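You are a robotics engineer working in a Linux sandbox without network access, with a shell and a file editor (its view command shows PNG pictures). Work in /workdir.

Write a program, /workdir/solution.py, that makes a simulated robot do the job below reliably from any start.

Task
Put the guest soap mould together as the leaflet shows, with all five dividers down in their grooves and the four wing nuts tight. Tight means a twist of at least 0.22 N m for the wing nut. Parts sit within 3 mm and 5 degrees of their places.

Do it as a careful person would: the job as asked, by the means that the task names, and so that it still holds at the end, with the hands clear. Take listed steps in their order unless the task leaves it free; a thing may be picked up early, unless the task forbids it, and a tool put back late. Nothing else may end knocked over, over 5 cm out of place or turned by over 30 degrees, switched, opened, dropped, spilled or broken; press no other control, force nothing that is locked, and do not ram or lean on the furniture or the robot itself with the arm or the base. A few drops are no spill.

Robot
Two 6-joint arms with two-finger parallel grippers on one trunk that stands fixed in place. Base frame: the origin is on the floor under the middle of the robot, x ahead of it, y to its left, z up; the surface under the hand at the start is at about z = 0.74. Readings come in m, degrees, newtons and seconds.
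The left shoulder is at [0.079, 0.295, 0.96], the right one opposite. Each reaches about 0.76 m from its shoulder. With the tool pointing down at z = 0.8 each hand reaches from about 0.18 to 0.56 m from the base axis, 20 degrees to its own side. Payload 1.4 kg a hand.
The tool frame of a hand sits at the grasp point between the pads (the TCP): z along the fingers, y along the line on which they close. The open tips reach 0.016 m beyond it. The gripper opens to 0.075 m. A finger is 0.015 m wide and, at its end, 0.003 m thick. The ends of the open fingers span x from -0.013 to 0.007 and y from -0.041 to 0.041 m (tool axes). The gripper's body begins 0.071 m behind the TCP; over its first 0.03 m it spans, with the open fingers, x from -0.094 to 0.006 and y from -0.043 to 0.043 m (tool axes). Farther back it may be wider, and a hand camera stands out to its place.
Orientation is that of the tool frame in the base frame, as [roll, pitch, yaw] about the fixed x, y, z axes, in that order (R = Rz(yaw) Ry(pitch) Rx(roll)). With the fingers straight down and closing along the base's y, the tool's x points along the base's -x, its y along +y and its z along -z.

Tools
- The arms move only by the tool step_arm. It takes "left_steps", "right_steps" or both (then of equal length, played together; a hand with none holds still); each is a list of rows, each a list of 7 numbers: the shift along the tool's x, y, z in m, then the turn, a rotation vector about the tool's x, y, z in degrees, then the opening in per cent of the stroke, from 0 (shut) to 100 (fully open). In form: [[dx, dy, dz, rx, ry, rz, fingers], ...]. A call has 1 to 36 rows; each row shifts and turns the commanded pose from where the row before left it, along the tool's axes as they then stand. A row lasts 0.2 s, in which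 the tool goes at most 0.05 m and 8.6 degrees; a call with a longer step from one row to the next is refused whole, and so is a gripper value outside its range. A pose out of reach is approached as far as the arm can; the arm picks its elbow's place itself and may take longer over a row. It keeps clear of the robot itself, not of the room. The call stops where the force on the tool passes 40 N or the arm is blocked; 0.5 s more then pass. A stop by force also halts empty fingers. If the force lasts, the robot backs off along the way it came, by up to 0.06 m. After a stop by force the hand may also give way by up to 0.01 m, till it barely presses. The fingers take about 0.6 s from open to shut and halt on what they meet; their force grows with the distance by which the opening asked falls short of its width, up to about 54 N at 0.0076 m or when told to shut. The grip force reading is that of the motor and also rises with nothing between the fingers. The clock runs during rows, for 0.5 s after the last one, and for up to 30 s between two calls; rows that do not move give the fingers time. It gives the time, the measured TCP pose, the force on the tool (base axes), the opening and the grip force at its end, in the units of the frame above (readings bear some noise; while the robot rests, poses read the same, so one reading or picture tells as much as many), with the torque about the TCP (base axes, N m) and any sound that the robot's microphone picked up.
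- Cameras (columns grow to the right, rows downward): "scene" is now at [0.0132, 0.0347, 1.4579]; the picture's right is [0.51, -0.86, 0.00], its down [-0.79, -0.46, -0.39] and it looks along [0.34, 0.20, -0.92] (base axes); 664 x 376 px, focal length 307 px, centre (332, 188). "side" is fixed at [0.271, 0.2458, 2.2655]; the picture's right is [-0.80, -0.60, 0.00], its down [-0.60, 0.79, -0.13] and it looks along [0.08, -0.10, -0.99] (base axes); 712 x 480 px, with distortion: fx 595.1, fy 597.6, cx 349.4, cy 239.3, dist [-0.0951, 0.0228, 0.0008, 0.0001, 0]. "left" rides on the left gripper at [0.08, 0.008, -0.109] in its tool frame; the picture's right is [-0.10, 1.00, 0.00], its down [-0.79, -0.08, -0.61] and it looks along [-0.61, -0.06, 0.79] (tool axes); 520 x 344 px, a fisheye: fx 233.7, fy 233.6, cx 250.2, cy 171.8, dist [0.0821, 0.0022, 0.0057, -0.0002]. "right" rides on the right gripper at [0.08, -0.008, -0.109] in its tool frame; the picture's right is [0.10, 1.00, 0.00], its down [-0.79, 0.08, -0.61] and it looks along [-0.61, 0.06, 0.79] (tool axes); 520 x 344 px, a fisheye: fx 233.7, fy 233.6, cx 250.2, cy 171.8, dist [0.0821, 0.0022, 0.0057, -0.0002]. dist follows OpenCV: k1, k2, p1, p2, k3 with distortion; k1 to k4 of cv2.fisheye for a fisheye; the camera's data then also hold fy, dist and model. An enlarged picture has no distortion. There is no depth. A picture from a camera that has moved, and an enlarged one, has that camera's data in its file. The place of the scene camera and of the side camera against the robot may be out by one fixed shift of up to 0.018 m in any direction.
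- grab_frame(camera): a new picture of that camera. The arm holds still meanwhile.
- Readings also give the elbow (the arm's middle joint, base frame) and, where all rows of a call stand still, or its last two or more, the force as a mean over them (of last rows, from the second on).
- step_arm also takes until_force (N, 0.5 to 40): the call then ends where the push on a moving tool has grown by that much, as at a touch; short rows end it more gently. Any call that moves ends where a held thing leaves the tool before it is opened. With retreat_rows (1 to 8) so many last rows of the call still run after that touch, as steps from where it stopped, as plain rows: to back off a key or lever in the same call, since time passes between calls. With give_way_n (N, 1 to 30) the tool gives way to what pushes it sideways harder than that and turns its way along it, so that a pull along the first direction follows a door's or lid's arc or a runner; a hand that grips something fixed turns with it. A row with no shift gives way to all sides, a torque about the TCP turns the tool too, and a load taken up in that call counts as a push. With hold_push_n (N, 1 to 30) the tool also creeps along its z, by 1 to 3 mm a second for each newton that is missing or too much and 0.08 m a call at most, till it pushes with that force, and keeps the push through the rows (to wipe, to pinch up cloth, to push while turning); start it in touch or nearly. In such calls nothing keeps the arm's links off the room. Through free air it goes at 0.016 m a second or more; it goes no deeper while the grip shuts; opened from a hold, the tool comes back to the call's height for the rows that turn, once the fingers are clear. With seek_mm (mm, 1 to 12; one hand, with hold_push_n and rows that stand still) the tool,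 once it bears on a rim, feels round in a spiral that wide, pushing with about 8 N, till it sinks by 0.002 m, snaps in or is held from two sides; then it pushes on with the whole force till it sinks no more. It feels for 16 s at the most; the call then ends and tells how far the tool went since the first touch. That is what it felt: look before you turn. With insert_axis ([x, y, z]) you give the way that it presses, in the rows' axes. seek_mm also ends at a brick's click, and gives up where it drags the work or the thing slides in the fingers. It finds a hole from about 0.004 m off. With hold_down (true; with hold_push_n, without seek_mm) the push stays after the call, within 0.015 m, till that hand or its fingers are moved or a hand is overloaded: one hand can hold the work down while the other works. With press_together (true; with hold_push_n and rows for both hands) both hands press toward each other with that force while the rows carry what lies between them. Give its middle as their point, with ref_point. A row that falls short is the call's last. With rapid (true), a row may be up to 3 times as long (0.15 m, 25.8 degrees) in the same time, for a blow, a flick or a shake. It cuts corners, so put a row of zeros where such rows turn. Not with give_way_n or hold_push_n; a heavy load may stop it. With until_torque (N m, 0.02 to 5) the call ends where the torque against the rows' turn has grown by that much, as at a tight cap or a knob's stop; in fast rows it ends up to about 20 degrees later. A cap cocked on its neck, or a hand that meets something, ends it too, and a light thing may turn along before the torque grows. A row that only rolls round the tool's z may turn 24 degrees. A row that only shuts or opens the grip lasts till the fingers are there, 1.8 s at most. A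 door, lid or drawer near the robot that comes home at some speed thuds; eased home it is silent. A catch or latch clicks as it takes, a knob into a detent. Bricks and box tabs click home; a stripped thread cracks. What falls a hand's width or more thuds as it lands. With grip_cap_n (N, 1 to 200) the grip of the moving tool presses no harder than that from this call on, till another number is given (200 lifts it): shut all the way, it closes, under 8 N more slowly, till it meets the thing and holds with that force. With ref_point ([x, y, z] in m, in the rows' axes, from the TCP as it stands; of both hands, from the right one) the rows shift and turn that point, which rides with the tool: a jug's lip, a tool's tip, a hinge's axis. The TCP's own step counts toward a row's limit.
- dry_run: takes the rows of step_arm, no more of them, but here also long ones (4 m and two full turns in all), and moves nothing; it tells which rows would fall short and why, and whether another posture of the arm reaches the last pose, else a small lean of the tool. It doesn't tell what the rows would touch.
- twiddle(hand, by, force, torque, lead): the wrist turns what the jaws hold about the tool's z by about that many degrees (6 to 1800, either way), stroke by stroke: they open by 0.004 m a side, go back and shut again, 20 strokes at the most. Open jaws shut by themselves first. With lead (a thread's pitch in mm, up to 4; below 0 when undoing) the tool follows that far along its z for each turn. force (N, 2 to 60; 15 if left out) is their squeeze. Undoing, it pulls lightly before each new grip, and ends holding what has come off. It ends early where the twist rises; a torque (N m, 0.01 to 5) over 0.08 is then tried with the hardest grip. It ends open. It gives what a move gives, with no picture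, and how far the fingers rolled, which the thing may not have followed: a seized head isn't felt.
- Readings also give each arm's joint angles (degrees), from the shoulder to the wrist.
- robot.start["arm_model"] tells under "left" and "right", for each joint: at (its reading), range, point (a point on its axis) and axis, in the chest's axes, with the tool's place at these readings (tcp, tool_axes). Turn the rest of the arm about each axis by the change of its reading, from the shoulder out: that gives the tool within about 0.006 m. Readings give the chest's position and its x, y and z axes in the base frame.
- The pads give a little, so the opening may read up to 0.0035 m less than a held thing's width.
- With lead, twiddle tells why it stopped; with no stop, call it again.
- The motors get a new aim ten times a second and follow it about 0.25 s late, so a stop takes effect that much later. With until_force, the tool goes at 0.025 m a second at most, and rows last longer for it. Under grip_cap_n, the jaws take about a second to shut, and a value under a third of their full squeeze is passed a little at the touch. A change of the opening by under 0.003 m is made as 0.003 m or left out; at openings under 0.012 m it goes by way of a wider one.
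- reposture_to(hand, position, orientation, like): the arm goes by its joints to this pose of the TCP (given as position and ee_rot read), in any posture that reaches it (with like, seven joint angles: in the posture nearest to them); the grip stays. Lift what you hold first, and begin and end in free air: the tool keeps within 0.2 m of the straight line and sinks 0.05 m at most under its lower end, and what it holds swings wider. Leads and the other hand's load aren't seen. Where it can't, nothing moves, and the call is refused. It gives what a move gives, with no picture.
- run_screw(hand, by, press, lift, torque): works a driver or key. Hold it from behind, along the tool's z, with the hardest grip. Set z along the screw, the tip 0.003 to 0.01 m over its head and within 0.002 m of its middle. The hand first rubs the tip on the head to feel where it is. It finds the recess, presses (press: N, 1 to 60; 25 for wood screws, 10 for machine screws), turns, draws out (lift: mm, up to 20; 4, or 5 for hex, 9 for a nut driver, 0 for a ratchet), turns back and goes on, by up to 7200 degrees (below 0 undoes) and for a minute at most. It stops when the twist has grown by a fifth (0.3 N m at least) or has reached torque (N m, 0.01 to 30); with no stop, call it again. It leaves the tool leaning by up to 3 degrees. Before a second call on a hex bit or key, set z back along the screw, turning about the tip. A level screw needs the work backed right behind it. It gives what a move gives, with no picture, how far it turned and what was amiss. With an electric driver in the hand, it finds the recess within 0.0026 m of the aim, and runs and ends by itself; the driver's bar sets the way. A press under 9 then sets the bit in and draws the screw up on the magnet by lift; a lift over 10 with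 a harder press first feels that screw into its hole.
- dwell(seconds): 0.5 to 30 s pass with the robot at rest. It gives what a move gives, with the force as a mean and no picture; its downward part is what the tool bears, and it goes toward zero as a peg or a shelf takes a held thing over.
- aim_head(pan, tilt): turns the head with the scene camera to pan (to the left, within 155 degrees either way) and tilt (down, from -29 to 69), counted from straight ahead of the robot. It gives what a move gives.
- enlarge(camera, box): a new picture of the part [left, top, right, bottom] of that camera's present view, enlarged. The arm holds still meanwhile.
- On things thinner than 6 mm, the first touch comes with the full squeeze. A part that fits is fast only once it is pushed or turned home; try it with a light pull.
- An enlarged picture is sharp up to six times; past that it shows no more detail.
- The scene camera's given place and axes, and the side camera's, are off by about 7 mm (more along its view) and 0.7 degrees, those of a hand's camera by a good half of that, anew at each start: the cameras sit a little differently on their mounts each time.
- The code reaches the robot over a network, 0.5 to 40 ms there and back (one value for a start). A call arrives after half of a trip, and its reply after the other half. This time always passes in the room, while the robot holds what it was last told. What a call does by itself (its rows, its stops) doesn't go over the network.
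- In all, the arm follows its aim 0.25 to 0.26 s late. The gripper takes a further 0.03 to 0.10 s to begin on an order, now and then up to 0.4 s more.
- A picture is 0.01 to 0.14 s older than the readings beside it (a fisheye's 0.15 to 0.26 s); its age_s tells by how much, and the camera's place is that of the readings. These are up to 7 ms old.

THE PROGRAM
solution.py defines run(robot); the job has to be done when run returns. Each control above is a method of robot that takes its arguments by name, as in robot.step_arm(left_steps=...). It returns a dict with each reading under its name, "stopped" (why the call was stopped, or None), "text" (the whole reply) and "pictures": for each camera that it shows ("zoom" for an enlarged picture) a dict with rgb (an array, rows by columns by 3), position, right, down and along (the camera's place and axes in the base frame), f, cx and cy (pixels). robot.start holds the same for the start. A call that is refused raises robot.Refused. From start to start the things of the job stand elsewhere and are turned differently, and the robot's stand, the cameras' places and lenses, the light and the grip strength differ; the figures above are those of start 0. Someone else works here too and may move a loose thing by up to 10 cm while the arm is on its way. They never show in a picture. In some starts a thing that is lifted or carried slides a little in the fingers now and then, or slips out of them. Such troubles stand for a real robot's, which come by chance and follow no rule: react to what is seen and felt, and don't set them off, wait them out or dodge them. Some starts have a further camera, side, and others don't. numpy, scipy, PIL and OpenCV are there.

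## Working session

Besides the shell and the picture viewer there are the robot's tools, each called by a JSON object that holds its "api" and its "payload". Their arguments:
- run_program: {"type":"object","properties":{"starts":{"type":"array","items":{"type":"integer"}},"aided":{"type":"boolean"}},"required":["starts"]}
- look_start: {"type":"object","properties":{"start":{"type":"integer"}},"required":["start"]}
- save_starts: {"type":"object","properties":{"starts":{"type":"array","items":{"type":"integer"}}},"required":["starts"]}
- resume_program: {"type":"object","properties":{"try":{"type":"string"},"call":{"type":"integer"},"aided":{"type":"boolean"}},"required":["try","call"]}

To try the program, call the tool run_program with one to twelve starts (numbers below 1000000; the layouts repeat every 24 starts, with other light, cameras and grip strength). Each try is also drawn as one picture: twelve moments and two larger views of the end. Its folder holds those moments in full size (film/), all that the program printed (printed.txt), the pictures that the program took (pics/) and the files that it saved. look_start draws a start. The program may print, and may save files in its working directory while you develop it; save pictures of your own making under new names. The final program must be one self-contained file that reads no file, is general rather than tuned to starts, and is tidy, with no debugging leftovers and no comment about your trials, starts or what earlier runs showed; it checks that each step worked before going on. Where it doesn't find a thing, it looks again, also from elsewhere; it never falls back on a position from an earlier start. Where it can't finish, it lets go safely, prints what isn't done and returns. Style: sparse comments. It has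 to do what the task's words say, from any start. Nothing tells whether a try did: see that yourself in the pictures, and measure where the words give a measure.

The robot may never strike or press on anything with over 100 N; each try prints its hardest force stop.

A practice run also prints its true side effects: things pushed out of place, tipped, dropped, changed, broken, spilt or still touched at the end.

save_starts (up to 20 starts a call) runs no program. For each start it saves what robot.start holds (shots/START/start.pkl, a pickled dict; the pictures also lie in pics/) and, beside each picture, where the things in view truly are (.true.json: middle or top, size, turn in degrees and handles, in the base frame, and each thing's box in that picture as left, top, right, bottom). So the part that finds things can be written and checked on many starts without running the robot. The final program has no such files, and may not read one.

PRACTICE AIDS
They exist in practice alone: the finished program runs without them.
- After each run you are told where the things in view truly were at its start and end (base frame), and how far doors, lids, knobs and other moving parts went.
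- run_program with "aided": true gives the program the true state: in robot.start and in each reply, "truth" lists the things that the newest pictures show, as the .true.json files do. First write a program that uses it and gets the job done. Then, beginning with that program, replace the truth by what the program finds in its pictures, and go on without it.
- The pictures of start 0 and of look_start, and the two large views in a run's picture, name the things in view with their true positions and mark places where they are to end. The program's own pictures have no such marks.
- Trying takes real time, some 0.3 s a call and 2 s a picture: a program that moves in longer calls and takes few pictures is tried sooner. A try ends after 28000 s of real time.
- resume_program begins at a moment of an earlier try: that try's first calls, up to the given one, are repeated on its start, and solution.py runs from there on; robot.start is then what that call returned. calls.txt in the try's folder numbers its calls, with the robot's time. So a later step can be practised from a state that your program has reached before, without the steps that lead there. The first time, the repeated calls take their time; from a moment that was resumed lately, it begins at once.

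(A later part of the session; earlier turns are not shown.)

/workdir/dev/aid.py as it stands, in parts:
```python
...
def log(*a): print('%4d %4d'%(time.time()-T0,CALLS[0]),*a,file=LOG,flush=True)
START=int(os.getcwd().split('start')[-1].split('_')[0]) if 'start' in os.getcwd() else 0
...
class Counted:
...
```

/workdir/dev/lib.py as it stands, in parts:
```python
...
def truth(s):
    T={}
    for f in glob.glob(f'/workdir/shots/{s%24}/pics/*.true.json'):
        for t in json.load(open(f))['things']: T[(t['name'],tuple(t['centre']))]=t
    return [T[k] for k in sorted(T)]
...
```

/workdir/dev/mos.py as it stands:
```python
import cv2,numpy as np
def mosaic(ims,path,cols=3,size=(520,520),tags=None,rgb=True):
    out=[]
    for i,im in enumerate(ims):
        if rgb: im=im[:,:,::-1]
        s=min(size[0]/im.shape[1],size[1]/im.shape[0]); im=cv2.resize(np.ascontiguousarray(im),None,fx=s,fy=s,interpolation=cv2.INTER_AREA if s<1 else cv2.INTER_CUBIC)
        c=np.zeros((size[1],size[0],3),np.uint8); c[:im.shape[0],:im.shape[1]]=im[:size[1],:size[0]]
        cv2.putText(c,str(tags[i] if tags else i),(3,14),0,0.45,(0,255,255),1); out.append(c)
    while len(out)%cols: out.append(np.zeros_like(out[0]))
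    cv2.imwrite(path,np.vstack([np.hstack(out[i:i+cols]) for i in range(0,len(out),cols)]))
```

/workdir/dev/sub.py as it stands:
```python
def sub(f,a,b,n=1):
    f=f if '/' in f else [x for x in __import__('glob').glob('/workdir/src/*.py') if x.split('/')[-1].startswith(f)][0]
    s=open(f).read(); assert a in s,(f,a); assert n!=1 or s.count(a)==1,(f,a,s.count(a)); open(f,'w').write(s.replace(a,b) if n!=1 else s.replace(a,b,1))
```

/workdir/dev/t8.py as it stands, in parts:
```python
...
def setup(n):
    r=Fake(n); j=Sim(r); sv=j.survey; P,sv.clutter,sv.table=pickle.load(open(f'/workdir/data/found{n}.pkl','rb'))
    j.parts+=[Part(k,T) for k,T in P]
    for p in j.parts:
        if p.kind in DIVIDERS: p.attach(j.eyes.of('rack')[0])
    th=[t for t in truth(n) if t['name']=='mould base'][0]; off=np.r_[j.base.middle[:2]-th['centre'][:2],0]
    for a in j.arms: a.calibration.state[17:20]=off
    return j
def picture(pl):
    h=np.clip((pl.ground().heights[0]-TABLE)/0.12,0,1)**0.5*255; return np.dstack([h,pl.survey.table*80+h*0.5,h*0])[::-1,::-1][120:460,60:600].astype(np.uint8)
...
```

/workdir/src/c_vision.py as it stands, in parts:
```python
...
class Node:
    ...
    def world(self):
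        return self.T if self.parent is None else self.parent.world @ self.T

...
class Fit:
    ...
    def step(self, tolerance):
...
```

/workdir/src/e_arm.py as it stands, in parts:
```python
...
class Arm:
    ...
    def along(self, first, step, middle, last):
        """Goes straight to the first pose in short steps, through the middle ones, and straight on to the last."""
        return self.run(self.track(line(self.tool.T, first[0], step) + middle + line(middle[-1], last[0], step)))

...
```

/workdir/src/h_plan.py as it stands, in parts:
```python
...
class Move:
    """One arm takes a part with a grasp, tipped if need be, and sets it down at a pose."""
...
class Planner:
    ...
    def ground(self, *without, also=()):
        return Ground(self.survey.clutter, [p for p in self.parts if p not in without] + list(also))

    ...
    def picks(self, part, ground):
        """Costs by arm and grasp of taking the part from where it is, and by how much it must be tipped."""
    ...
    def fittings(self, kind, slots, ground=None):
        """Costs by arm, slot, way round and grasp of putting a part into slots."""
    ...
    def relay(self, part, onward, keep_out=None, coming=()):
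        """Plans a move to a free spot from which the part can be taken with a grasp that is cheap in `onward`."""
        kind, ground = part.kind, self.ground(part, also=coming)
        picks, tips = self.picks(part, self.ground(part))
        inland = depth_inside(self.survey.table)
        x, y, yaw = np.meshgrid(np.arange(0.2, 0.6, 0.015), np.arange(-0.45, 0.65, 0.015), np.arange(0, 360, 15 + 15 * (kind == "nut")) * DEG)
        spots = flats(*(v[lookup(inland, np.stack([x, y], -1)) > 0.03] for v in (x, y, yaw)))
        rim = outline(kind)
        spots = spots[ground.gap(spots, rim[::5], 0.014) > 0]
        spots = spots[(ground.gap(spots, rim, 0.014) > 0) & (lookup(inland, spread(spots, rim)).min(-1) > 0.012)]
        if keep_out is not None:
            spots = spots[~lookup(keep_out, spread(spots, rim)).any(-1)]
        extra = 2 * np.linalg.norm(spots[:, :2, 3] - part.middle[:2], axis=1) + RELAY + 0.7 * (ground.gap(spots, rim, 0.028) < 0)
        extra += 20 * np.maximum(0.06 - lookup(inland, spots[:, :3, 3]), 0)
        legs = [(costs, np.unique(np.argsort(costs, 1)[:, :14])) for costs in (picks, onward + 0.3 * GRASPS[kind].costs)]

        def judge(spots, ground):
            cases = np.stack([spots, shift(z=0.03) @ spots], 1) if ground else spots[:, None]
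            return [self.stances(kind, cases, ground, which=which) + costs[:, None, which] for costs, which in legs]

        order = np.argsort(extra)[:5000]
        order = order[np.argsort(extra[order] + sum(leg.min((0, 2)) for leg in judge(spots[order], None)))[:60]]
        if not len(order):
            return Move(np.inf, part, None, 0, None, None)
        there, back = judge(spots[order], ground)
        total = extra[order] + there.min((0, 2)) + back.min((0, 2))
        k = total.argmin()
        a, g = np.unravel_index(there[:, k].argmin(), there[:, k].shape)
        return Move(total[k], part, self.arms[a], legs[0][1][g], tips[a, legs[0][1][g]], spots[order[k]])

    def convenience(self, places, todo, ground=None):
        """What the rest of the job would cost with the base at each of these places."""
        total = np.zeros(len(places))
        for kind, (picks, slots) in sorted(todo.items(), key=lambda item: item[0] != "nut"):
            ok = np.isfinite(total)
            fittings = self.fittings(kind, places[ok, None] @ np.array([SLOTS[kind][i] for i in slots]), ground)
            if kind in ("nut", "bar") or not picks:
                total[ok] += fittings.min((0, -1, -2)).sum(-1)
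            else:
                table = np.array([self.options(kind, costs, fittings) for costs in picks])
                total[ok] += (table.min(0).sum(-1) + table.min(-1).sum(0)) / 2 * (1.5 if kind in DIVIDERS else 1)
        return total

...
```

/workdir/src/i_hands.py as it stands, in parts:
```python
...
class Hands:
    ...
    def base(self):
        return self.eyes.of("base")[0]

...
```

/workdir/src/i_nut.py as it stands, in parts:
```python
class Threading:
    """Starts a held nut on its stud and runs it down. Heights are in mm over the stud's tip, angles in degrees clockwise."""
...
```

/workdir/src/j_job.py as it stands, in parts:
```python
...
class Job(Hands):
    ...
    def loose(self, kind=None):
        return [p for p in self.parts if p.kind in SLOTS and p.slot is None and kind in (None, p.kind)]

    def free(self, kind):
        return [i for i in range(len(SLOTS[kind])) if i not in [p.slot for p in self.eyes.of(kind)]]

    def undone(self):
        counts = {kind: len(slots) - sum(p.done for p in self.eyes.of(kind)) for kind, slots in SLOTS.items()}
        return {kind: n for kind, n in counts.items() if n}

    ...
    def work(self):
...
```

```bash
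cd /workdir; cat src/i_hands.py
```

```text
# ---------------------------------------------------------------- handling

def parked(arm):
    return np.array([75 * np.sign(arm.chain.root[1]), 0, 83, 97, 0, 0]) * DEG


class Hands:
    def __init__(self, robot):
        self.robot = robot
        self.arms = [Arm(robot, hand) for hand in HANDS]
        self.eyes = Eyes(robot, self.arms)
        self.parts = self.eyes.parts
        self.survey = Survey(self.eyes)
        self.planner = Planner(self.arms, self.survey)
        self.working, self.thread, self.calibrated = None, None, []

    @property
    def base(self):
        return self.eyes.of("base")[0]

    def route(self, arm, goal):
        """Poses that lead to the goal, no higher than it takes to clear everything on the way."""
        ground = self.planner.ground(arm.held)
        body = hand_skin(round(max(arm.width, arm.opening), 3))
        if arm.held:
            body = np.vstack([body, apply(arm.held.T, lattice(arm.held.shape.block(), 0.015))])
        best = (np.inf, None)
        for radius in (1.0, 0.46, 0.40, 0.34):
            stops = []
            for T in (arm.tool.T, goal):
                out = (T[:3, 3] - arm.chain.root) * (1, 1, 0)
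                stops.append(pose(p=-unit(out) * max(np.linalg.norm(out) - radius, 0)) @ T)
            knots = arm.chain.angles(np.array([arm.tool.T, *stops, goal]))
            path = [knots[0]]
            for a, b in zip(knots, knots[1:]):
                path += list(np.linspace(a, b, 1 + int(np.ceil(2.5 * arm.strides(a, b, 0.6) - 0.01)))[1:])
            poses = np.array([arm.chain.pose(q) for q in path])
            lift = np.maximum(0.014 - ground.gap(poses, body, 0.014), 0)
            lift = np.array([lift[max(i - 2, 0):i + 3].max() for i in range(len(lift))])
            lift = np.minimum(np.maximum.accumulate(lift), np.maximum.accumulate(lift[::-1])[::-1])
            poses[:, 2, 3] += lift
            q, spare = arm.chain.solve(poses)
            cost = lift.max() + 0.0003 * len(path) + 4 * max(-spare.min(), 0) + max(q[:, 2].max() - 150 * DEG, 0)
            best = min(best, (cost, poses), key=lambda b: b[0])
        if best[0] > 0.3:
            raise Trouble("the way is blocked")
        return best[1]

    def travel(self, arm, goal):
        poses = self.route(arm, goal)
        arm.along([poses[0]], 0.012, list(poses[2:-1:2]) + [poses[-1]], [goal])
        arm.trim(goal, 0.35)

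    def park(self):
        if self.working:
            self.travel(self.working, self.working.chain.pose(parked(self.working)))
        self.working = None

    def use(self, arm):
        if self.working is not arm:
            self.park()
            self.working = arm
        if arm not in self.calibrated:
            self.calibrate(arm)
            self.calibrated.append(arm)

    def calibrate(self, arm):
        """Looks at the fingertips and the table from a few postures."""
        toward = self.base.world[:2, 3] - arm.chain.root[:2]
        mounted = seen = 0
        arm.opening = STROKE
        for swing, twist_, lean in ((-5, 0, -15), (10, 45, 0), (-15, -45, 0), (20, 0, 0), (0, 20, -25), (-30, 0, 0)):
            angle = np.arctan2(toward[1], toward[0]) + swing * DEG * np.sign(arm.chain.root[1]) * -1
            spot = arm.chain.root[:2] + 0.39 * np.array([np.cos(angle), np.sin(angle)])
            self.travel(arm, flat(*spot, angle + twist_ * DEG, TABLE + 0.16) @ DOWN @ turn(y=lean * DEG))
            mounted = mounted or self.eyes.calibrate_mount(arm)
            if mounted:
                self.eyes.fit(arm, self.eyes.view(arm), {p: level(p, DISTURBED * 0.5) for p in self.parts if p.parent is None}, (6, 4, 2, 1))
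                seen += 1
            if seen == 3:
                return
        if not seen:
            raise Trouble(f"the {arm.hand} camera does not show the fingertips")

    def spot(self, arm, part, wide):
        """Looks at a part on the table or in the rack from close by."""
        view = self.eyes.view(arm, [part.middle] * (part.kind == "nut"))
        root = part.parent or part
        if part.kind == "nut":
            self.eyes.fit(arm, view)
            angles, span, step = (range(-90, 90, 6), 0.012, MM) if wide else (range(-8, 9, 2), 0.003, 0.5 * MM)
            score = search(view, part, self.parts, [turn(z=a * DEG) for a in angles], grid(span, span, 0, step), step)
            support, count = self.eyes.fit(arm, view, reaches=(1, 0.5)).support(part)
            log("  spot nut %.2f %.2f/%d" % (score, support, count))
        else:
            fit = self.eyes.fit(arm, view, {root: level(root, DISTURBED)} if wide else None, (8, 5, 3, 2, 1, 0.5) if wide else (3, 2, 1, 0.5))
            support, count = fit.support(part)
            log("  spot %.2f/%d across %.2f/%d" % (support, count, *fit.support(part, across=True)), part.kind in WALLS and groove_side(view, part, self.parts))
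        if support < 0.45 or count < 15:
            raise Lost(f"the {part.shape.name} is not where it was")
        return view

    def reach(self, arm, T, within):
        arm.glide(T, 0.006)
        arm.trim(T, 0.35)
        e = arm.error(T)
        arm.settle(T, within, 2)
        log("   reach", e / U, arm.error(T) / U, arm.force)
        return np.all(np.abs(arm.error(T)) < 2 * within)

    def take(self, move):
        """Picks a part up, unless a close look shows that it faces the other way."""
        part, arm, grasps = move.part, move.arm, GRASPS[move.part.kind]
        self.use(arm)
        grip = turn(*move.tip) @ grasps.poses[move.grasp]
        rise = part.shape.size[2] - apply(grasps.poses[move.grasp], TIP * UP)[2]
        arm.opening = max(grasps.opening(move.grasp, move.tip), 0.04)
        self.travel(arm, shift(z=rise + 0.03) @ part.world @ grip)
        view = self.spot(arm, part, True)
        if part.kind in WALLS and groove_side(view, part, self.parts) < -0.25:
            part.T = part.T @ turn(z=np.pi)
            return
        arm.opening = grasps.opening(move.grasp, move.tip)
        self.reach(arm, shift(z=rise + 0.007) @ part.world @ grip, sigmas(3, 2.5, 4, 1.5, 1.5, 1.5))
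        self.spot(arm, part, False)
        if not self.reach(arm, part.world @ grip, sigmas(2, 1.5, 1.2 if part.kind in ("nut", "bar") else 3.5, 1.5, 1.5, 1.5)):
            raise Lost(f"the fingers do not get round the {part.shape.name}")
        off = untwist(inv(part.world @ grip) @ arm.tool.T) * (1, 0, 1, 0, 1, 0)
        arm.jaws(0)
        log("took", part.kind, off / U, "width", arm.width, arm.reply[arm.hand + "_grip_force"])
        thickness = grasps.thickness[move.grasp]
        if not max(thickness - 5 * MM, MM) < arm.width < thickness + 2.5 * MM:
            raise Lost(f"the fingers missed the {part.shape.name}")
        move.origin = part.world
        part.parent, part.T, arm.held, arm.grasped = arm.tool, inv(grasps.poses[move.grasp] @ twist(off)), part, arm.width
        part.gripped = part.T
        arm.glide(shift(z=0.02) @ arm.tool.T, 0.005)

    def let_go(self, move, parent=None):
        move.arm.held = None
        move.part.attach(parent)
        move.arm.jaws(GRASPS[move.part.kind].opening(move.grasp))

    def study(self, arm, details=()):
        """Looks at the part in the hand, which may have slid, together with what lies below it."""
        part = arm.held
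        view = self.eyes.view(arm, details)
        before = part.T
        pivot = apply(inv(part.T), 0.6 * TIP * UP)
        span, step = (0.004, 0.5 * MM) if part.kind == "nut" else (0.02, MM)
        search(view, part, [part], turns_about(pivot, (0, 1, 0), np.arange(-15, 15.1, 1.5)), grid(span, 0, 0.3 * span + 2 * MM, step), step,
               -(part.kind == "nut"), 0.25, 0.07)
        slid = untwist(inv(before) @ part.T)
        if np.any(np.abs(slid) > sigmas(4.5, 9, 3.5, 9, 3.5, 9)):
            log("  SLID", slid / U)
            part.gripped = part.T
        else:
            part.T = before
        expected = part.gripped @ twist(untwist(inv(part.gripped) @ part.T) * (1, 0, 1, 0, 1, 0))
        fit = self.eyes.fit(arm, view, {part: (sigmas(2, 0.3, 1.0, 0.4, 1.5, 0.5), expected)}, (3, 2, 1, 0.5))
        log("  study", slid[::2] / U[::2], "across %.2f/%d" % fit.support(part, across=True))
        return fit

    def face(self, arm, details):
        """Studies the held part over the mould, and makes sure that the mould is there."""
        support, count = self.study(arm, details).support(self.base, *[p for p in self.parts if p.parent is self.base])
        log("  mould %.2f/%d" % (support, count))
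        if support < 0.45:
            raise Lost("the mould is not where it was")

    def set_down(self, move):
        arm, part = move.arm, move.part
        self.travel(arm, shift(z=0.016) @ move.goal @ inv(part.T))
        self.study(arm, [part.middle] * (part.kind == "nut"))
        self.reach(arm, shift(z=0.006) @ move.goal @ inv(part.T), sigmas(3, 3, 3, 1, 1, 2))
        arm.glide(shift(z=-0.003) @ move.goal @ inv(part.T), 0.003)
        arm.wait()
        log("set down", untwist(inv(move.goal) @ part.world) / U)
        self.let_go(move)
        part.T = flat(*part.T[:2, 3], yaw_of(part.T))
        arm.glide(shift(z=part.shape.size[2] + 0.01) @ arm.tool.T, 0.008)

    def drag(self, arm, stud, grasp, pull):
        self.use(arm)
        grip = GRASPS["stud"].poses[grasp]

        def at(z=0.0):
            return pose(p=apply(self.base.world, stud) + z * UP) @ grip

        arm.opening = 0.04
        self.travel(arm, at(0.04))
        self.spot(arm, self.base, True)
        arm.opening = GRASPS["stud"].opening(grasp)
        self.reach(arm, at(0.024), sigmas(2, 2, 3, 2, 2, 2))
        self.reach(arm, at(), sigmas(1.5, 2, 3, 2, 2, 2))
        arm.jaws(0)
        if arm.width < 2 * MM:
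            raise Lost("the fingers missed the stud")
        start = arm.tool.T
        arm.glide(pose(p=pull + 0.008 * unit(pull)) @ start, 0.006)
        arm.wait()
        log("dragged", pull / MM, (arm.tool.T - start)[:3, 3] / MM, "width", arm.width, "force", arm.force)
        arm.shake(arm.tool.T, 1.2)
        self.base.T = expected = dragged(self.base.T, stud, (arm.tool.T - start)[:3, 3])[-1]
        arm.jaws(GRASPS["stud"].opening(grasp))
        arm.glide(shift(z=0.045) @ arm.tool.T)
        view = self.eyes.view(arm)
        search(view, self.base, self.parts, turns_about(stud, UP, range(-16, 17)), grid(0.008, 0.008, 0, 2 * MM), 2 * MM)
        support, count = self.eyes.fit(arm, view, {self.base: level(self.base, DISTURBED)}).support(self.base)
        log("   base off model", untwist(inv(expected) @ self.base.T) / U, support, count)
        if support < 0.45:
            raise Lost("the base did not follow")

    def insert(self, move):
        arm, part = move.arm, move.part
        mating = Mating(self.eyes, move)
        self.travel(arm, mating.hover())
        for attempt in range(4):
            arm.shake(mating.hover())
            arm.trim(mating.hover(), 0.7)
            self.face(arm, mating.near_end())
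            if mating.enter(attempt):
                break
            mating.withdraw()
        else:
            raise Trouble(f"the {part.shape.name} does not go in")
        part.slot, part.nominal = move.slot, SLOTS[part.kind][move.slot] @ mating.way
        self.let_go(move, self.base)
        part.T = seat = inv(self.base.world) @ mating.seat()
        arm.glide(shift(z=0.045) @ arm.tool.T, 0.008)
        view = self.eyes.view(arm)
        self.eyes.fit(arm, view, {part: sigmas(1, 1, 2, 1, 1, 0.5)})
        search(view, part, self.parts, turns_about((0, 0, 0), (0, 1, 0), range(-14, 15)), grid(0, 0, 0.014, MM) + 0.012 * UP, MM, 0, 0.25, 0.07)
        fit = self.eyes.fit(arm, view, {part: sigmas(1, 1, 2, 1, 1, 0.5)}, (2, 1, 0.5))
        ends = apply(inv(seat) @ part.T, np.outer((-0.5, 0.5), (mating.length, 0, 0)))
        log("  placed", part.kind, untwist(inv(part.nominal) @ part.T) / U, ends[:, 2] / MM, "%.2f/%d" % fit.support(part), "across %.2f/%d" % fit.support(part, across=True))
        part.done = ends[:, 2].max() < 4.5 * MM and fit.support(part)[0] > 0.4
        if not part.done:
            part.slot = None
            part.attach(None)

    def screw(self, move):
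        """Starts the nut in the hand, or takes up one that is on its stud already, and runs it down until it is tight."""
        arm, nut = move.arm, move.part
        thread = self.thread = Threading(self.eyes, move)
        if arm.held:
            self.travel(arm, thread.aim(14))
            for attempt in range(4):
                arm.shake(thread.aim(12))
                arm.trim(thread.aim(12), 0.7)
                self.face(arm, [nut.middle])
                if thread.start(attempt):
                    break
            else:
                raise Trouble("the wing nut does not take on its stud")
            nut.slot = move.slot
            thread.swing_back(True)
        else:
            self.use(arm)
            arm.opening = Threading.OPEN
            self.travel(arm, thread.around(35))
            thread.inspect()
            self.reach(arm, thread.around(), sigmas(2, 2, 1.5, 2, 2, 3))
        for stroke in range(20):
            if thread.stroke():
                break
            thread.swing_back(stroke % 4 == 3)
        else:
            raise Trouble("the wing nut does not come tight")
        thread.release()
        arm.wait(3)
        arm.glide(shift(z=0.035) @ arm.tool.T, 0.008)
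        thread.inspect()
        nut.done = thread.height < 3 - ENTRY["nut"] / MM
```

```bash
cd /workdir; cat src/i_mate.py src/i_nut.py src/j_job.py
```

```text
ON_STUDS = ("long", "bar")
BACK = 10.5


class Mating:
    """Steers a held part over its slot.

    A stance is, in mm: the shift toward the end away from the camera, then the sideways shift of that end and of the
    near end, then the heights of their lower corners.
    """

    def __init__(self, eyes, move):
        self.eyes, self.arm, self.part, self.kind, self.slot = eyes, move.arm, move.part, move.part.kind, move.slot
        self.base, self.length = eyes.of("base")[0], self.part.shape.size[0]
        self.way = turn(z=np.pi * round(yaw_of(inv(self.base.world @ SLOTS[self.kind][self.slot]) @ move.goal) / np.pi))
        self.far = -np.sign(apply(inv(self.part.T), self.arm.camera.T[:3, 3])[0])
        self.entry = ENTRY[self.kind] / MM

    def seat(self):
        """Where the part belongs, going by where the walls that hold its ends have come to stand."""
        T = SLOTS[self.kind][self.slot]
        hosts = [p for p in self.eyes.of(dict(short="long", yellow="short", blue="long").get(self.kind)) if p.slot is not None]
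        if len(hosts) == 2:
            ends = apply(T, np.outer((-0.5, 0.5), (self.length, 0, 0))) + WALL_H * UP
            for end in ends:
                host = min(hosts, key=lambda p: np.linalg.norm(p.T[:3, 3] - end))
                end[:] = apply(host.T @ inv(host.nominal), end)
            T = flat(*ends.mean(0)[:2], np.arctan2(*(ends[1] - ends[0])[1::-1]), T[2, 3])
        return self.base.world @ T @ self.way

    def aim(self, *stance):
        x, far_y, near_y, far_z, near_z = np.array(stance) * MM
        slant = turn(0, self.far * (near_z - far_z) / self.length, self.far * (far_y - near_y) / self.length)
        return self.seat() @ shift(self.far * x, (far_y + near_y) / 2, (far_z + near_z) / 2) @ slant @ inv(self.part.T)

    def stance(self):
        ends = apply(inv(self.seat()) @ self.part.world, np.outer((0.5, -0.5), (self.far * self.length, 0, 0))) / MM
        return np.r_[self.far * ends[:, 0].mean(), ends[:, 1], ends[:, 2]]

    def steer(self, *legs):
        """Each leg is a stance and the number of rows to get there."""
        stances = [self.stance()]
        for *stance, rows in legs:
            stances += list(np.linspace(stances[-1], stance, rows + 1)[1:])
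        return self.arm.run(self.arm.track([self.aim(*stance) for stance in stances[1:]]))

    def over(self, height):
        return self.aim(0, 0, 0, height, height)

    def hover(self):
        if self.kind in ON_STUDS:
            return self.over(self.entry + 12)
        return self.aim(-BACK, 0, 0, self.entry + 9, self.entry + 21)

    def onto_studs(self):
        above, below = self.over(self.entry + 4), self.entry - 9
        self.arm.glide(above, 0.003)
        self.arm.settle(above, sigmas(1, 1, 2.5, 0.8, 0.5, 0.4), 4)
        log("  above", self.stance())
        self.steer((0, 0, 0, below, below, 5))
        for size in (2.2, 3):
            log("  pressed", self.stance(), self.arm.force)
            if self.stance()[3:].max() < self.entry - 4.5:
                return True
            self.arm.shake(self.over(below), size)
        return self.stance()[3:].max() < self.entry - 4.5

    def into_grooves(self, attempt):
        """The far end dips into the mould and feels along the wall for its groove; then the near end comes down."""
        top, push, wide = WALL_H / MM, 3.5, 4.5 + 0.7 * attempt
        low, high = top - 7 - attempt % 3, top + 6
        sweep = ((0.55 * wide, 2), (-wide, 6), (wide, 7), (0, 3))
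        follow = -1 if self.kind == "blue" else 1
        self.steer((-BACK - attempt, 0, 0, low, high, 6))
        log("  dipped", self.stance(), self.arm.force)
        self.steer((push, 0, 0, low, high, 5), *[(push, y, follow * y, low, high, rows) for y, rows in sweep], (push, 0, 0, low, top - 7, 6))
        log("  lowered", self.stance(), self.arm.force)
        if self.stance()[4] > top - 4.5:
            self.steer(*[(push, 0, y, low, top - 7, rows) for y, rows in sweep], (1.5, 0, 0, top - 9, top - 9, 2))
            log("  swept", self.stance(), self.arm.force)
        return self.stance()[3:].max() < top - 3.5

    def enter(self, attempt):
        return (self.onto_studs() if self.kind in ON_STUDS else self.into_grooves(attempt)) and self.press_home()

    def press_home(self):
        """Goes down in stages, so that a jam is felt before it is forced, and shakes the part where it sticks."""
        height, stage, jams = self.stance()[3:].mean(), 11, 0
        while jams < 3:
            goal = max(height - stage, -3)
            self.steer((0, 0, 0, goal, goal, 1 + int((height - goal) / 5)))
            if goal < 0 or self.stance()[3:].mean() > goal + 4.5:
                self.arm.shake(self.over(goal - 2 * jams * (goal < 0)), 2.1 + 0.3 * jams)
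            height = self.stance()[3:].mean()
            log("  down", self.stance(), self.arm.force)
            if self.stance()[3:].max() < 2:
                break
            jams, stage = (jams + 1, 11) if height > goal + 4.5 else (jams, 16)
        self.arm.run([self.arm.q] * 2)
        return height < 7

    def withdraw(self):
        *place, far, near = self.stance()
        lift = max(self.entry + 6 - min(far, near), 0)
        self.steer((*np.clip(place, -2, 2), far + lift, near + lift, 1 + int(lift / 6)))
        self.arm.glide(self.hover(), 0.005)

    def near_end(self):
        return [apply(self.part.world, (-self.far * min(self.length / 2 - 0.01, 0.08), 0, 0))]


class Threading:
    """Starts a held nut on its stud and runs it down. Heights are in mm over the stud's tip, angles in degrees clockwise."""

    TIGHT, OPEN = 0.42, 0.054

    def __init__(self, eyes, move):
        self.eyes, self.arm, self.nut, self.base = eyes, move.arm, move.part, eyes.of("base")[0]
        self.stud, self.yaw = STUDS[move.slot], yaw_of(move.goal)
        self.grip = inv(GRASPS["nut"].poses[move.grasp]) @ shift(z=-1.5 * MM)
        self.height = -4.5 if move.arm.held else self.place()[2]

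    def aim(self, z, angle=0.0, aside=(0, 0), grip=None):
        tip = apply(self.base.world, self.stud) + np.r_[aside, z] * MM
        return flat(*tip[:2], self.yaw - angle * DEG, tip[2]) @ inv(self.nut.T if grip is None else grip)

    def place(self):
        return (self.nut.world[:3, 3] - apply(self.base.world, self.stud)) / MM

    def angle(self):
        return wrap(self.yaw - yaw_of(self.nut.world) - np.pi / 2) / DEG + 90

    def say(self, tag):
        log("  ", tag, self.place(), "%.1f" % self.angle(), self.arm.force, self.arm.torque, self.arm.width)

    def sweep(self, z, start, end, step, grip=None):
        return self.arm.track([self.aim(z, a, grip=grip) for a in np.linspace(start, end, 2 + int(abs(end - start) / step))[1:]])

    def start(self, attempt):
        """Feels for the stud's tip, makes half a turn, and tells by a light pull whether the thread has taken."""
        arm, press = self.arm, -7 - attempt % 3
        arm.glide(self.aim(4), 0.003)
        arm.settle(self.aim(4), sigmas(0.8, 0.8, 2, 1, 1, 1), 4)
        self.say("above")
        radii = np.r_[np.linspace(0.5, 2.5 + 0.6 * attempt, 18 + 4 * attempt), np.linspace(2, 0, 4)]
        spiral = [self.aim(press, 0, r * np.array([np.cos(0.8 * k), np.sin(0.8 * k)])) for k, r in enumerate(radii)]
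        arm.run(arm.track(line(arm.tool.T, self.aim(press), 0.002) + spiral))
        self.say("spiral")
        arm.run(self.sweep(press - 2, 0, 180, 7.8))
        self.say("turned")
        before = self.place()[2]
        arm.run(arm.track([self.aim(before + z, 180) for z in (3, 7, 7)]))
        self.say("pulled")
        taken = self.place()[2] < before + 4.5
        if taken:
            arm.run(arm.track([self.aim(self.height, 180)] * 2))
        else:
            arm.run(self.sweep(0, 180, 0, 7.8))
            arm.glide(self.aim(12), 0.004)
        return taken

    def seat(self, yaw):
        """Notes where the nut sits on its stud, turned so that the next stroke has most of its range ahead."""
        self.nut.parent, self.nut.T = self.base, flat(*self.stud[:2], yaw - yaw_of(self.base.world), STUD_TOP + self.height * MM)
        if not -20 < self.angle() <= 160:
            self.nut.T = self.nut.T @ turn(z=np.pi)
        self.nut.nominal = self.nut.T

    def around(self, above=0.0):
        return self.aim(self.height + above, self.angle(), grip=self.grip)

    def release(self):
        self.height = max(self.height - 0.5, -ENTRY["nut"] / MM)
        self.arm.held, self.arm.opening = None, self.OPEN
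        self.seat(yaw_of(self.nut.world))

    def inspect(self):
        """Finds how high the nut sits and how it is turned."""
        view = self.eyes.view(self.arm, [self.nut.middle])
        self.eyes.fit(self.arm, view)
        shifts = grid(MM, MM, 7 * MM) + (-6 - self.height) * MM * UP
        score = search(view, self.nut, self.eyes.parts, turns_about((0, 0, 0), UP, range(-90, 90, 5)), shifts, reluctance=0.02)
        fit = self.eyes.fit(self.arm, view, {self.nut: sigmas(0.3, 0.3, 1, 0.5, 0.5, 3)}, (1, 0.5))
        log("  placed nut", self.place(), untwist(inv(self.nut.nominal) @ self.nut.T) / U, "%.2f %.2f/%d" % (score, *fit.support(self.nut)))
        self.height = float(np.clip(self.place()[2], -ENTRY["nut"] / MM, -4.5))
        self.seat(yaw_of(self.nut.world))

    def swing_back(self, look):
        arm, end = self.arm, self.angle()
        self.release()
        arm.run([arm.chain.angles(arm.aim)] + self.sweep(self.height, end, self.angle(), 23, self.grip), rapid=True)
        arm.trim(self.around(), 0.3)
        if look:
            self.eyes.fit(arm, self.eyes.view(arm))
        e = arm.error(self.around())
        arm.settle(self.around(), sigmas(2.5, 2.5, 2, 2.5, 2.5, 4), 2)
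        log("   back", e / U)

    def stroke(self):
        """Grips the hub and turns it on by half a turn, slowly once the bar is near; tells whether it came tight."""
        arm, nut, z = self.arm, self.nut, self.height - 0.5
        nut.attach(arm.tool)
        nut.T[1, 3] = 0
        arm.held, arm.grasped, arm.opening = nut, 0.018, 0
        free = z > -9.8
        path = [arm.chain.angles(arm.aim)] + self.sweep(z, self.angle(), 180, 23 if free else 7.8)
        stopped = arm.run(path, until_torque=0.33, rapid=free)
        self.say("stroke")
        while stopped:
            start = self.angle()
            for extra in range(4, 25, 4):
                arm.run(arm.track([self.aim(z, start + extra)] * 3))
                self.say("  extra %d" % extra)
                if arm.torque[2] > self.TIGHT:
                    arm.run([arm.q] * 2)
                    return True
            stopped = self.angle() < 170 and arm.run(self.sweep(z, self.angle(), 180, 7.8), until_torque=0.33)
        return False


# ---------------------------------------------------------------- the job

class Job(Hands):
    PATIENCE = 16

    def __init__(self, robot):
        super().__init__(robot)
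        self.move = self.place = None
        self.pulls_left = 0

    def loose(self, kind=None):
        return [p for p in self.parts if p.kind in SLOTS and p.slot is None and kind in (None, p.kind)]

    def free(self, kind):
        return [i for i in range(len(SLOTS[kind])) if i not in [p.slot for p in self.eyes.of(kind)]]

    def undone(self):
        counts = {kind: len(slots) - sum(p.done for p in self.eyes.of(kind)) for kind, slots in SLOTS.items()}
        return {kind: n for kind, n in counts.items() if n}

    def take_stock(self):
        """Gets the arms out of the picture and looks over the table, from more sides while anything is missing."""
        arm = self.working
        if arm:
            if arm.held and arm.held.slot is not None:
                self.thread.release()
            if not arm.held:
                arm.jaws(min(max(arm.opening, arm.width + 0.014), STROKE))
            arm.glide(shift(z=0.03) @ arm.tool.T, 0.006)
            self.park()
        for pan, tilt in ((15, 58), (-15, 55), (42, 55), (10, 45)):
            self.survey.run(pan, tilt)
            log("STOCK", self.survey.missing(), [(p.kind, p.middle[:2].round(3).tolist()) for p in self.loose() if p.parent is None])
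            if not self.survey.missing():
                return
        if not self.eyes.of("base"):
            raise Stuck("the mould base is not to be found")

    def deliver(self, move):
        move.tries += 1
        if move.tries > 2 and move.part.kind not in DIVIDERS:
            move.slot, move.goal = None, move.origin
        if move.slot is None:
            self.set_down(move)
        elif move.part.kind == "nut":
            self.screw(move)
        else:
            self.insert(move)

    def carry_out(self, move):
        log("MOVE", say(move))
        self.move = move
        self.take(move)
        if move.arm.held:
            self.deliver(move)

    def fetch_base(self):
        """Takes one step toward having the base within easy reach of both arms; tells whether one was needed."""
        planner, base = self.planner, self.base
        if self.place is None:
            self.use(self.arms[0])
            self.place, self.pulls_left = planner.choose_place(base, self.loose(), {kind: self.free(kind) for kind in SLOTS}), 12
            log("PLACE", untwist(inv(base.T) @ self.place) / U)
        if not self.pulls_left:
            return False
        if np.linalg.norm(apply(self.place, STUDS) - apply(base.T, STUDS), axis=1).mean() < 0.012:
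            self.place = base.T
        move = planner.clearing(base, self.place, self.loose())
        drag = None if move else planner.next_drag(base, self.place)
        if move:
            self.carry_out(move)
        elif drag:
            self.pulls_left -= 1
            self.drag(*drag)
        elif np.any(self.place != base.T):
            log("base", untwist(inv(self.place) @ base.T) / U)
            self.place = base.T
        else:
            self.pulls_left = 0
        return True

    def step(self):
        if self.move and self.move.arm.held:
            return self.deliver(self.move)
        self.move = None
        checkpoint(self)
        if self.fetch_base():
            return
        kind = next(iter(self.undone()))
        started = [p for p in self.eyes.of(kind) if p.slot is not None and not p.done]
        if started:
            self.move = self.planner.retightening(started[0])
            self.screw(self.move)
        elif self.loose(kind):
            self.carry_out(self.planner.next_move(self.loose(kind), {i: self.base.world @ SLOTS[kind][i] for i in self.free(kind)}))
        else:
            raise Lost(f"a {SHAPES[kind].name} is missing")

    def work(self):
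        play({arm: [parked(arm)] * 3 for arm in self.arms})
        unsure, troubles = True, 0
        for _ in range(90):
            try:
                if unsure:
                    self.take_stock()
                unsure = False
                if not self.undone():
                    break
                self.step()
            except Trouble as trouble:
                log("TROUBLE", trouble.args[0])
                unsure, troubles = True, troubles + 1
                if troubles > self.PATIENCE:
                    break
                if isinstance(trouble, Stuck):
                    self.place = None
                elif self.move:
                    self.planner.discourage(self.move)
        self.park()
```

```bash
cd /workdir; cat > solution.py <<'EOF'
exec(open('/workdir/dev/aid.py').read())
def run(robot):
    try:
        Job(Counted(robot)).work()
    except Exception: log(traceback.format_exc())
EOF
cat dev/t8.py dev/t9.py dev/fake.py; ls runs | tail -8; ls shots/1/pics; ls runs/027_start8 | head -30
```

```text
exec(open('/workdir/dev/fake.py').read())
def log(*a): out.append(' '.join(str(v) for v in a))
def checkpoint(j): pass
def say(m):
    g=GRASPS[m.part.kind]; return '%s%s %s c%.1f dx%d l%d%s'%(m.part.kind,'>%d'%m.slot if m.slot is not None else ' RELAY',m.arm.hand[0],m.cost,g.along[m.grasp],g.lean[m.grasp],' tip%d/%d'%tuple(np.round(m.tip[::2]/DEG)) if m.tip is not None and m.tip.any() else '')
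class Sim(Job):
    def use(s,a): pass
    def carry_out(s,m):
        if m.cost>1.5 or m.slot is None: out.append(say(m))
        p=m.part; p.parent=None; p.T=m.goal; p.slot=m.slot
        if m.slot is not None: p.attach(s.base); p.done=True
    def drag(s,a,stud,g,pull): s.base.T=dragged(s.base.T,stud,pull)[-1]; out.append('%s%.0f'%(a.hand[0].upper(),np.linalg.norm(pull)/MM))
def setup(n):
    r=Fake(n); j=Sim(r); sv=j.survey; P,sv.clutter,sv.table=pickle.load(open(f'/workdir/data/found{n}.pkl','rb'))
    j.parts+=[Part(k,T) for k,T in P]
    for p in j.parts:
        if p.kind in DIVIDERS: p.attach(j.eyes.of('rack')[0])
    th=[t for t in truth(n) if t['name']=='mould base'][0]; off=np.r_[j.base.middle[:2]-th['centre'][:2],0]
    for a in j.arms: a.calibration.state[17:20]=off
    return j
def picture(pl):
    h=np.clip((pl.ground().heights[0]-TABLE)/0.12,0,1)**0.5*255; return np.dstack([h,pl.survey.table*80+h*0.5,h*0])[::-1,::-1][120:460,60:600].astype(np.uint8)
out=[]
if __name__=='__main__' and len(sys.argv)>2:
  ims=[];N=list(map(int,sys.argv[2:]))
  for n in N:
    j=setup(n); out=[]; t0=time.time()
    try:
        for k in range(70):
            if not j.undone(): break
            j.step()
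        else: out.append('ENDLESS')
    except Trouble as e: out.append('TROUBLE %s'%e)
    ims.append(picture(j.planner))
    print(n,'%.0fs'%(time.time()-t0),np.r_[j.base.T[:2,3],yaw_of(j.base.T)/DEG],' | '.join(o for o in out if o[:4] not in('PLAC','base')),flush=True)
  mosaic(ims,f'/workdir/pics/{sys.argv[1]}.png',cols=4,size=(430,270),tags=N)
import sys; sys.argv=sys.argv[:1]+['x']+sys.argv[1:]; N=list(map(int,sys.argv[2:])); sys.argv=sys.argv[:1]
exec(open('/workdir/dev/t8.py').read())
ims=[]
for n in N:
    j=setup(n); pl=j.planner
    for p in j.eyes.of('nut'):
        others=[q for q in j.parts if q is not p]
        bare=Ground(np.full_like(j.survey.clutter,TABLE),[]); cl=Ground(j.survey.clutter,[]); rk=Ground(j.survey.clutter,j.eyes.of('rack'))
        c=[pl.picks(p,g)[0].min() for g in (pl.ground(p),rk,cl,bare)]
        if c[0]>1.5: print(n,p.middle[:2],'%.0f'%(yaw_of(p.T)/DEG),np.array(c),[round(float(np.linalg.norm(p.middle[:2]-a.chain.root[:2])),3) for a in j.arms])
    ims.append(picture(pl))
mosaic(ims[:4],'/workdir/pics/a.png',cols=2,size=(810,510),tags=N)
exec(open('/workdir/dev/lib.py').read())
class Fake:
    def __init__(s,n):
        s.d=pickle.load(open(f'/workdir/data/survey{n}.pkl','rb')); s.start=pickle.load(open(f'/workdir/shots/{n}/start.pkl','rb')); s.k=0
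    def aim_head(s,**k): pass
    def grab_frame(s,camera): s.k=0; return dict(pictures=dict(scene=s.d['full']))
    def enlarge(s,camera,box): s.k+=1; return dict(pictures=dict(zoom=s.d['tiles'][s.k-1]))
def parked(robot):
    arms=[Arm(robot,h) for h in HANDS]
    for a,k in zip(arms,(1,-1)): a.q=np.array([75*k,0,83,97,0,0])*DEG; a.tool.T=a.aim=a.chain.pose(a.q)
    return arms
def overlay(sv):
    im=bright(sv.picture)
    for p in sv.parts: wire(im,sv.picture,sv.camera.T,p,others=sv.parts)
    uv=sv.pixels(np.array([p.middle for p in sv.parts])); lo=np.maximum(uv.min(0)-130,0).astype(int); hi=(uv.max(0)+130).astype(int)
    return im[lo[1]:hi[1],lo[0]:hi[0]]
023_start3
024_start0
025_start0
026_start0
027_start0
027_start2
027_start4
027_start8
000_left.json
000_left.png
000_left.true.json
000_right.json
000_right.png
000_right.true.json
000_scene.json
000_scene.png
000_scene.true.json
000_side.json
000_side.png
000_side.true.json
calls.txt
cp125.pkl
cp147.pkl
cp162.pkl
cp185.pkl
cp205.pkl
cp225.pkl
cp247.pkl
cp268.pkl
cp304.pkl
cp324.pkl
cp344.pkl
cp367.pkl
cp37.pkl
cp390.pkl
cp490.pkl
cp54.pkl
cp588.pkl
cp688.pkl
film
film.png
fit001.jpg
fit002.jpg
fit003.jpg
fit004.jpg
fit005.jpg
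fit006.jpg
fit007.jpg
fit008.jpg
fit009.jpg
```

View /workdir/start0/pics/000_scene.png

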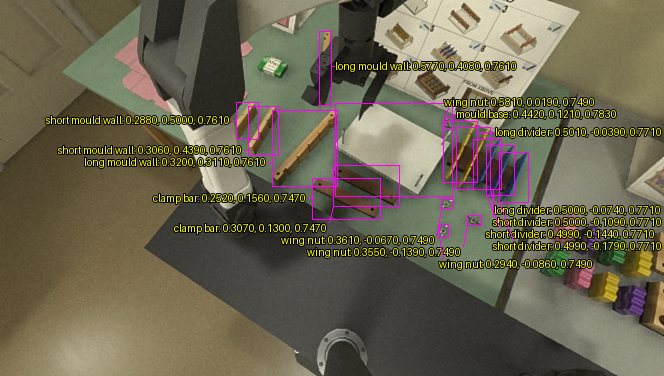

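```bash
cd /workdir; python3 dev/t9.py 1; python3 dev/t8.py a 1; python3 - <<'EOF'
exec(open('/workdir/dev/lib.py').read())
for t in truth(1): print(t['name'],t['centre'],t['yaw'])
EOF
```

```text
1 [ 0.72 -0.07] 160 [4.52 3.32 3.23 3.23] [0.759, 0.705]
1 81s [ 0.4   0.03 89.68] bar RELAY l c3.6 dx10 l-10 | bar RELAY l c3.6 dx10 l-10 | nut RELAY r c3.4 dx12 l-12 | nut RELAY r c3.5 dx12 l-12 | L90 | L90 | L84 | long RELAY l c3.3 dx0 l-10 | short>1 l c4.2 dx12 l-10 tip20/0 | TROUBLE no way to bring a wing nut to its place
clamp bar [0.33, 0.109, 0.747] 99.0
clamp bar [0.407, 0.132, 0.747] -77.0
long divider [0.539, -0.121, 0.771] 2.0
long divider [0.54, -0.156, 0.771] 2.0
long mould wall [0.42, 0.265, 0.761] -178.0
long mould wall [0.535, 0.307, 0.761] 180.0
mould base [0.564, 0.087, 0.783] 92.0
short divider [0.541, -0.191, 0.771] 2.0
short divider [0.542, -0.226, 0.771] 2.0
short divider [0.543, -0.261, 0.771] 2.0
short mould wall [0.335, 0.435, 0.761] -73.0
short mould wall [0.672, 0.401, 0.761] -88.0
wing nut [0.357, -0.051, 0.749] 69.0
wing nut [0.386, -0.199, 0.749] -77.0
wing nut [0.431, -0.076, 0.749] -50.0
wing nut [0.71, -0.075, 0.749] -23.0
```

View /workdir/shots/1/pics/000_side.png

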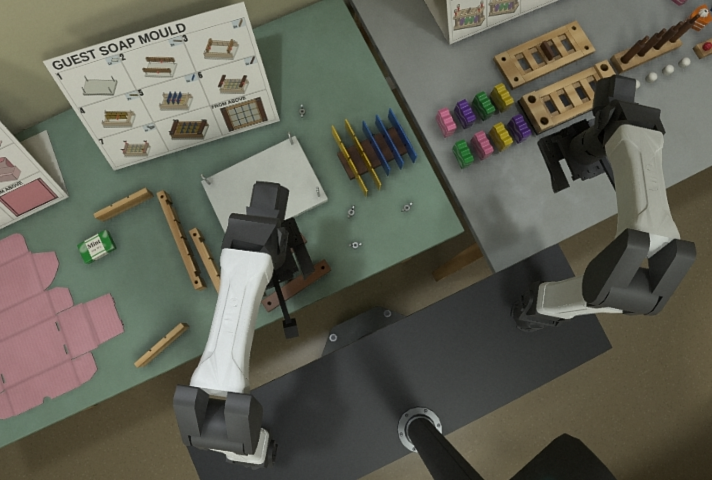

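```bash
cd /workdir; cat > dev/t10.py <<'EOF'
import sys; sys.argv=sys.argv[:1]
exec(open('/workdir/dev/t8.py').read())
j=setup(1); pl=j.planner
try:
    for k in range(70): j.step()
except Trouble as e: print(e)
p=j.loose('nut')[0]; print(len(j.loose('nut')),p.middle)
c,tips=pl.picks(p,pl.ground(p)); g=GRASPS['nut']
for a,k in np.argwhere(np.isfinite(c)): print(a,k,c[a,k],g.along[k],g.lean[k],g.thickness[k],tips[a,k]/DEG)
f=pl.fittings('nut',np.array([j.base.world@SLOTS['nut'][i] for i in j.free('nut')]),pl.ground()); print(f.shape,f.min((2,3)))
m=pl.relay(p,f[:,0].min(1)); print(m.cost)
cv2.imwrite('/workdir/pics/a.png',cv2.resize(picture(pl),None,fx=2,fy=2))
EOF
python3 dev/t10.py
```

```text
no way to bring a wing nut to its place
1 [ 0.72 -0.07  0.75]
1 27 3.3212474202455846 12.5 -48.0 0.0034 [ 0.  0. 18.]
(2, 1, 15, 38) [[0.66]
 [ inf]]
inf
```

```bash
cd /workdir; python3 - <<'EOF'
exec(open('/workdir/dev/sub.py').read())
s=open('src/h_plan.py').read()
a=s.index("        order = np.argsort(extra)[:5000]"); b=s.index("    def convenience")
s=s[:a]+'''        order = np.argsort(extra)
        order = np.r_[order[:3000], order[3000::1 + len(order) // 3000]]
        bound = extra[order] + sum(leg.min((0, 2)) for leg in judge(spots[order], None))
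        order, bound = order[np.argsort(bound)], np.sort(bound)
        best = Move(np.inf, part, None, 0, None, None)
        for i in range(0, min(len(order), 1500), 60):
            if not bound[i] < best.cost - 1:
                break
            batch = order[i:i + 60]
            there, back = judge(spots[batch], ground)
            total = extra[batch] + there.min((0, 2)) + back.min((0, 2))
            k = total.argmin()
            a, g = np.unravel_index(there[:, k].argmin(), there[:, k].shape)
            if total[k] < best.cost:
                best = Move(total[k], part, self.arms[a], legs[0][1][g], tips[a, legs[0][1][g]], spots[batch[k]])
        return best

'''+s[b:]
open('src/h_plan.py','w').write(s)
EOF
python3 dev/t8.py a 1 10 19
```

```text
1 169s [ 0.4   0.03 89.68] bar RELAY l c3.6 dx10 l-10 | bar RELAY l c3.6 dx10 l-10 | nut RELAY r c3.4 dx12 l-12 | nut RELAY r c3.5 dx12 l-12 | L90 | L90 | L84 | long RELAY l c3.3 dx0 l-10 | short>1 l c4.2 dx12 l-10 tip20/0 | nut RELAY r c7.9 dx12 l-48 tip0/18
10 83s [ 0.38  0.08 91.18] bar RELAY l c3.4 dx10 l-10 | bar RELAY r c3.5 dx10 l-10 | nut RELAY l c3.7 dx0 l-12 | nut RELAY r c3.6 dx12 l-12 | L90 | long RELAY l c4.3 dx-35 l-10 | bar RELAY l c3.8 dx0 l-10 | L90 | L50 | long RELAY l c3.2 dx0 l-10 | short RELAY l c3.1 dx12 l-10 | blue>2 r c1.7 dx44 l-18 | nut RELAY l c4.6 dx-5 l-38
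19 71s [ 0.33  0.14 83.71] bar RELAY l c3.7 dx10 l-10 | nut RELAY l c4.2 dx12 l0 | L90 | long RELAY l c3.4 dx18 l-10 | L50 | L34 | blue>0 r c1.9 dx44 l-18 | blue>2 l c3.1 dx0 l-34 | nut RELAY l c7.0 dx12 l-36 tip0/34
```

```bash
cd /workdir; cat >> dev/aid.py <<'EOF'
def nut_shortcut(full=1):
    _stroke,_screw=Threading.stroke,Hands.screw; n=[0]
    def stroke(self):
        self.count=getattr(self,'count',0)+1
        return _stroke(self) or (n[0]>=full and self.count>=1)
    def screw(self,move):
        _screw(self,move)
        if n[0]>=full: move.part.done=True
        n[0]+=move.part.done
    Threading.stroke,Hands.screw=stroke,screw
EOF
cat > solution.py <<'EOF'
exec(open('/workdir/dev/aid.py').read())
nut_shortcut(int(START in (1,5)))
def run(robot):
    job=Job(Counted(robot)); job.PATIENCE=4
    try: job.work()
    except Exception: log(traceback.format_exc())
    log('END',job.undone())
EOF
```

```text
(no output)
```

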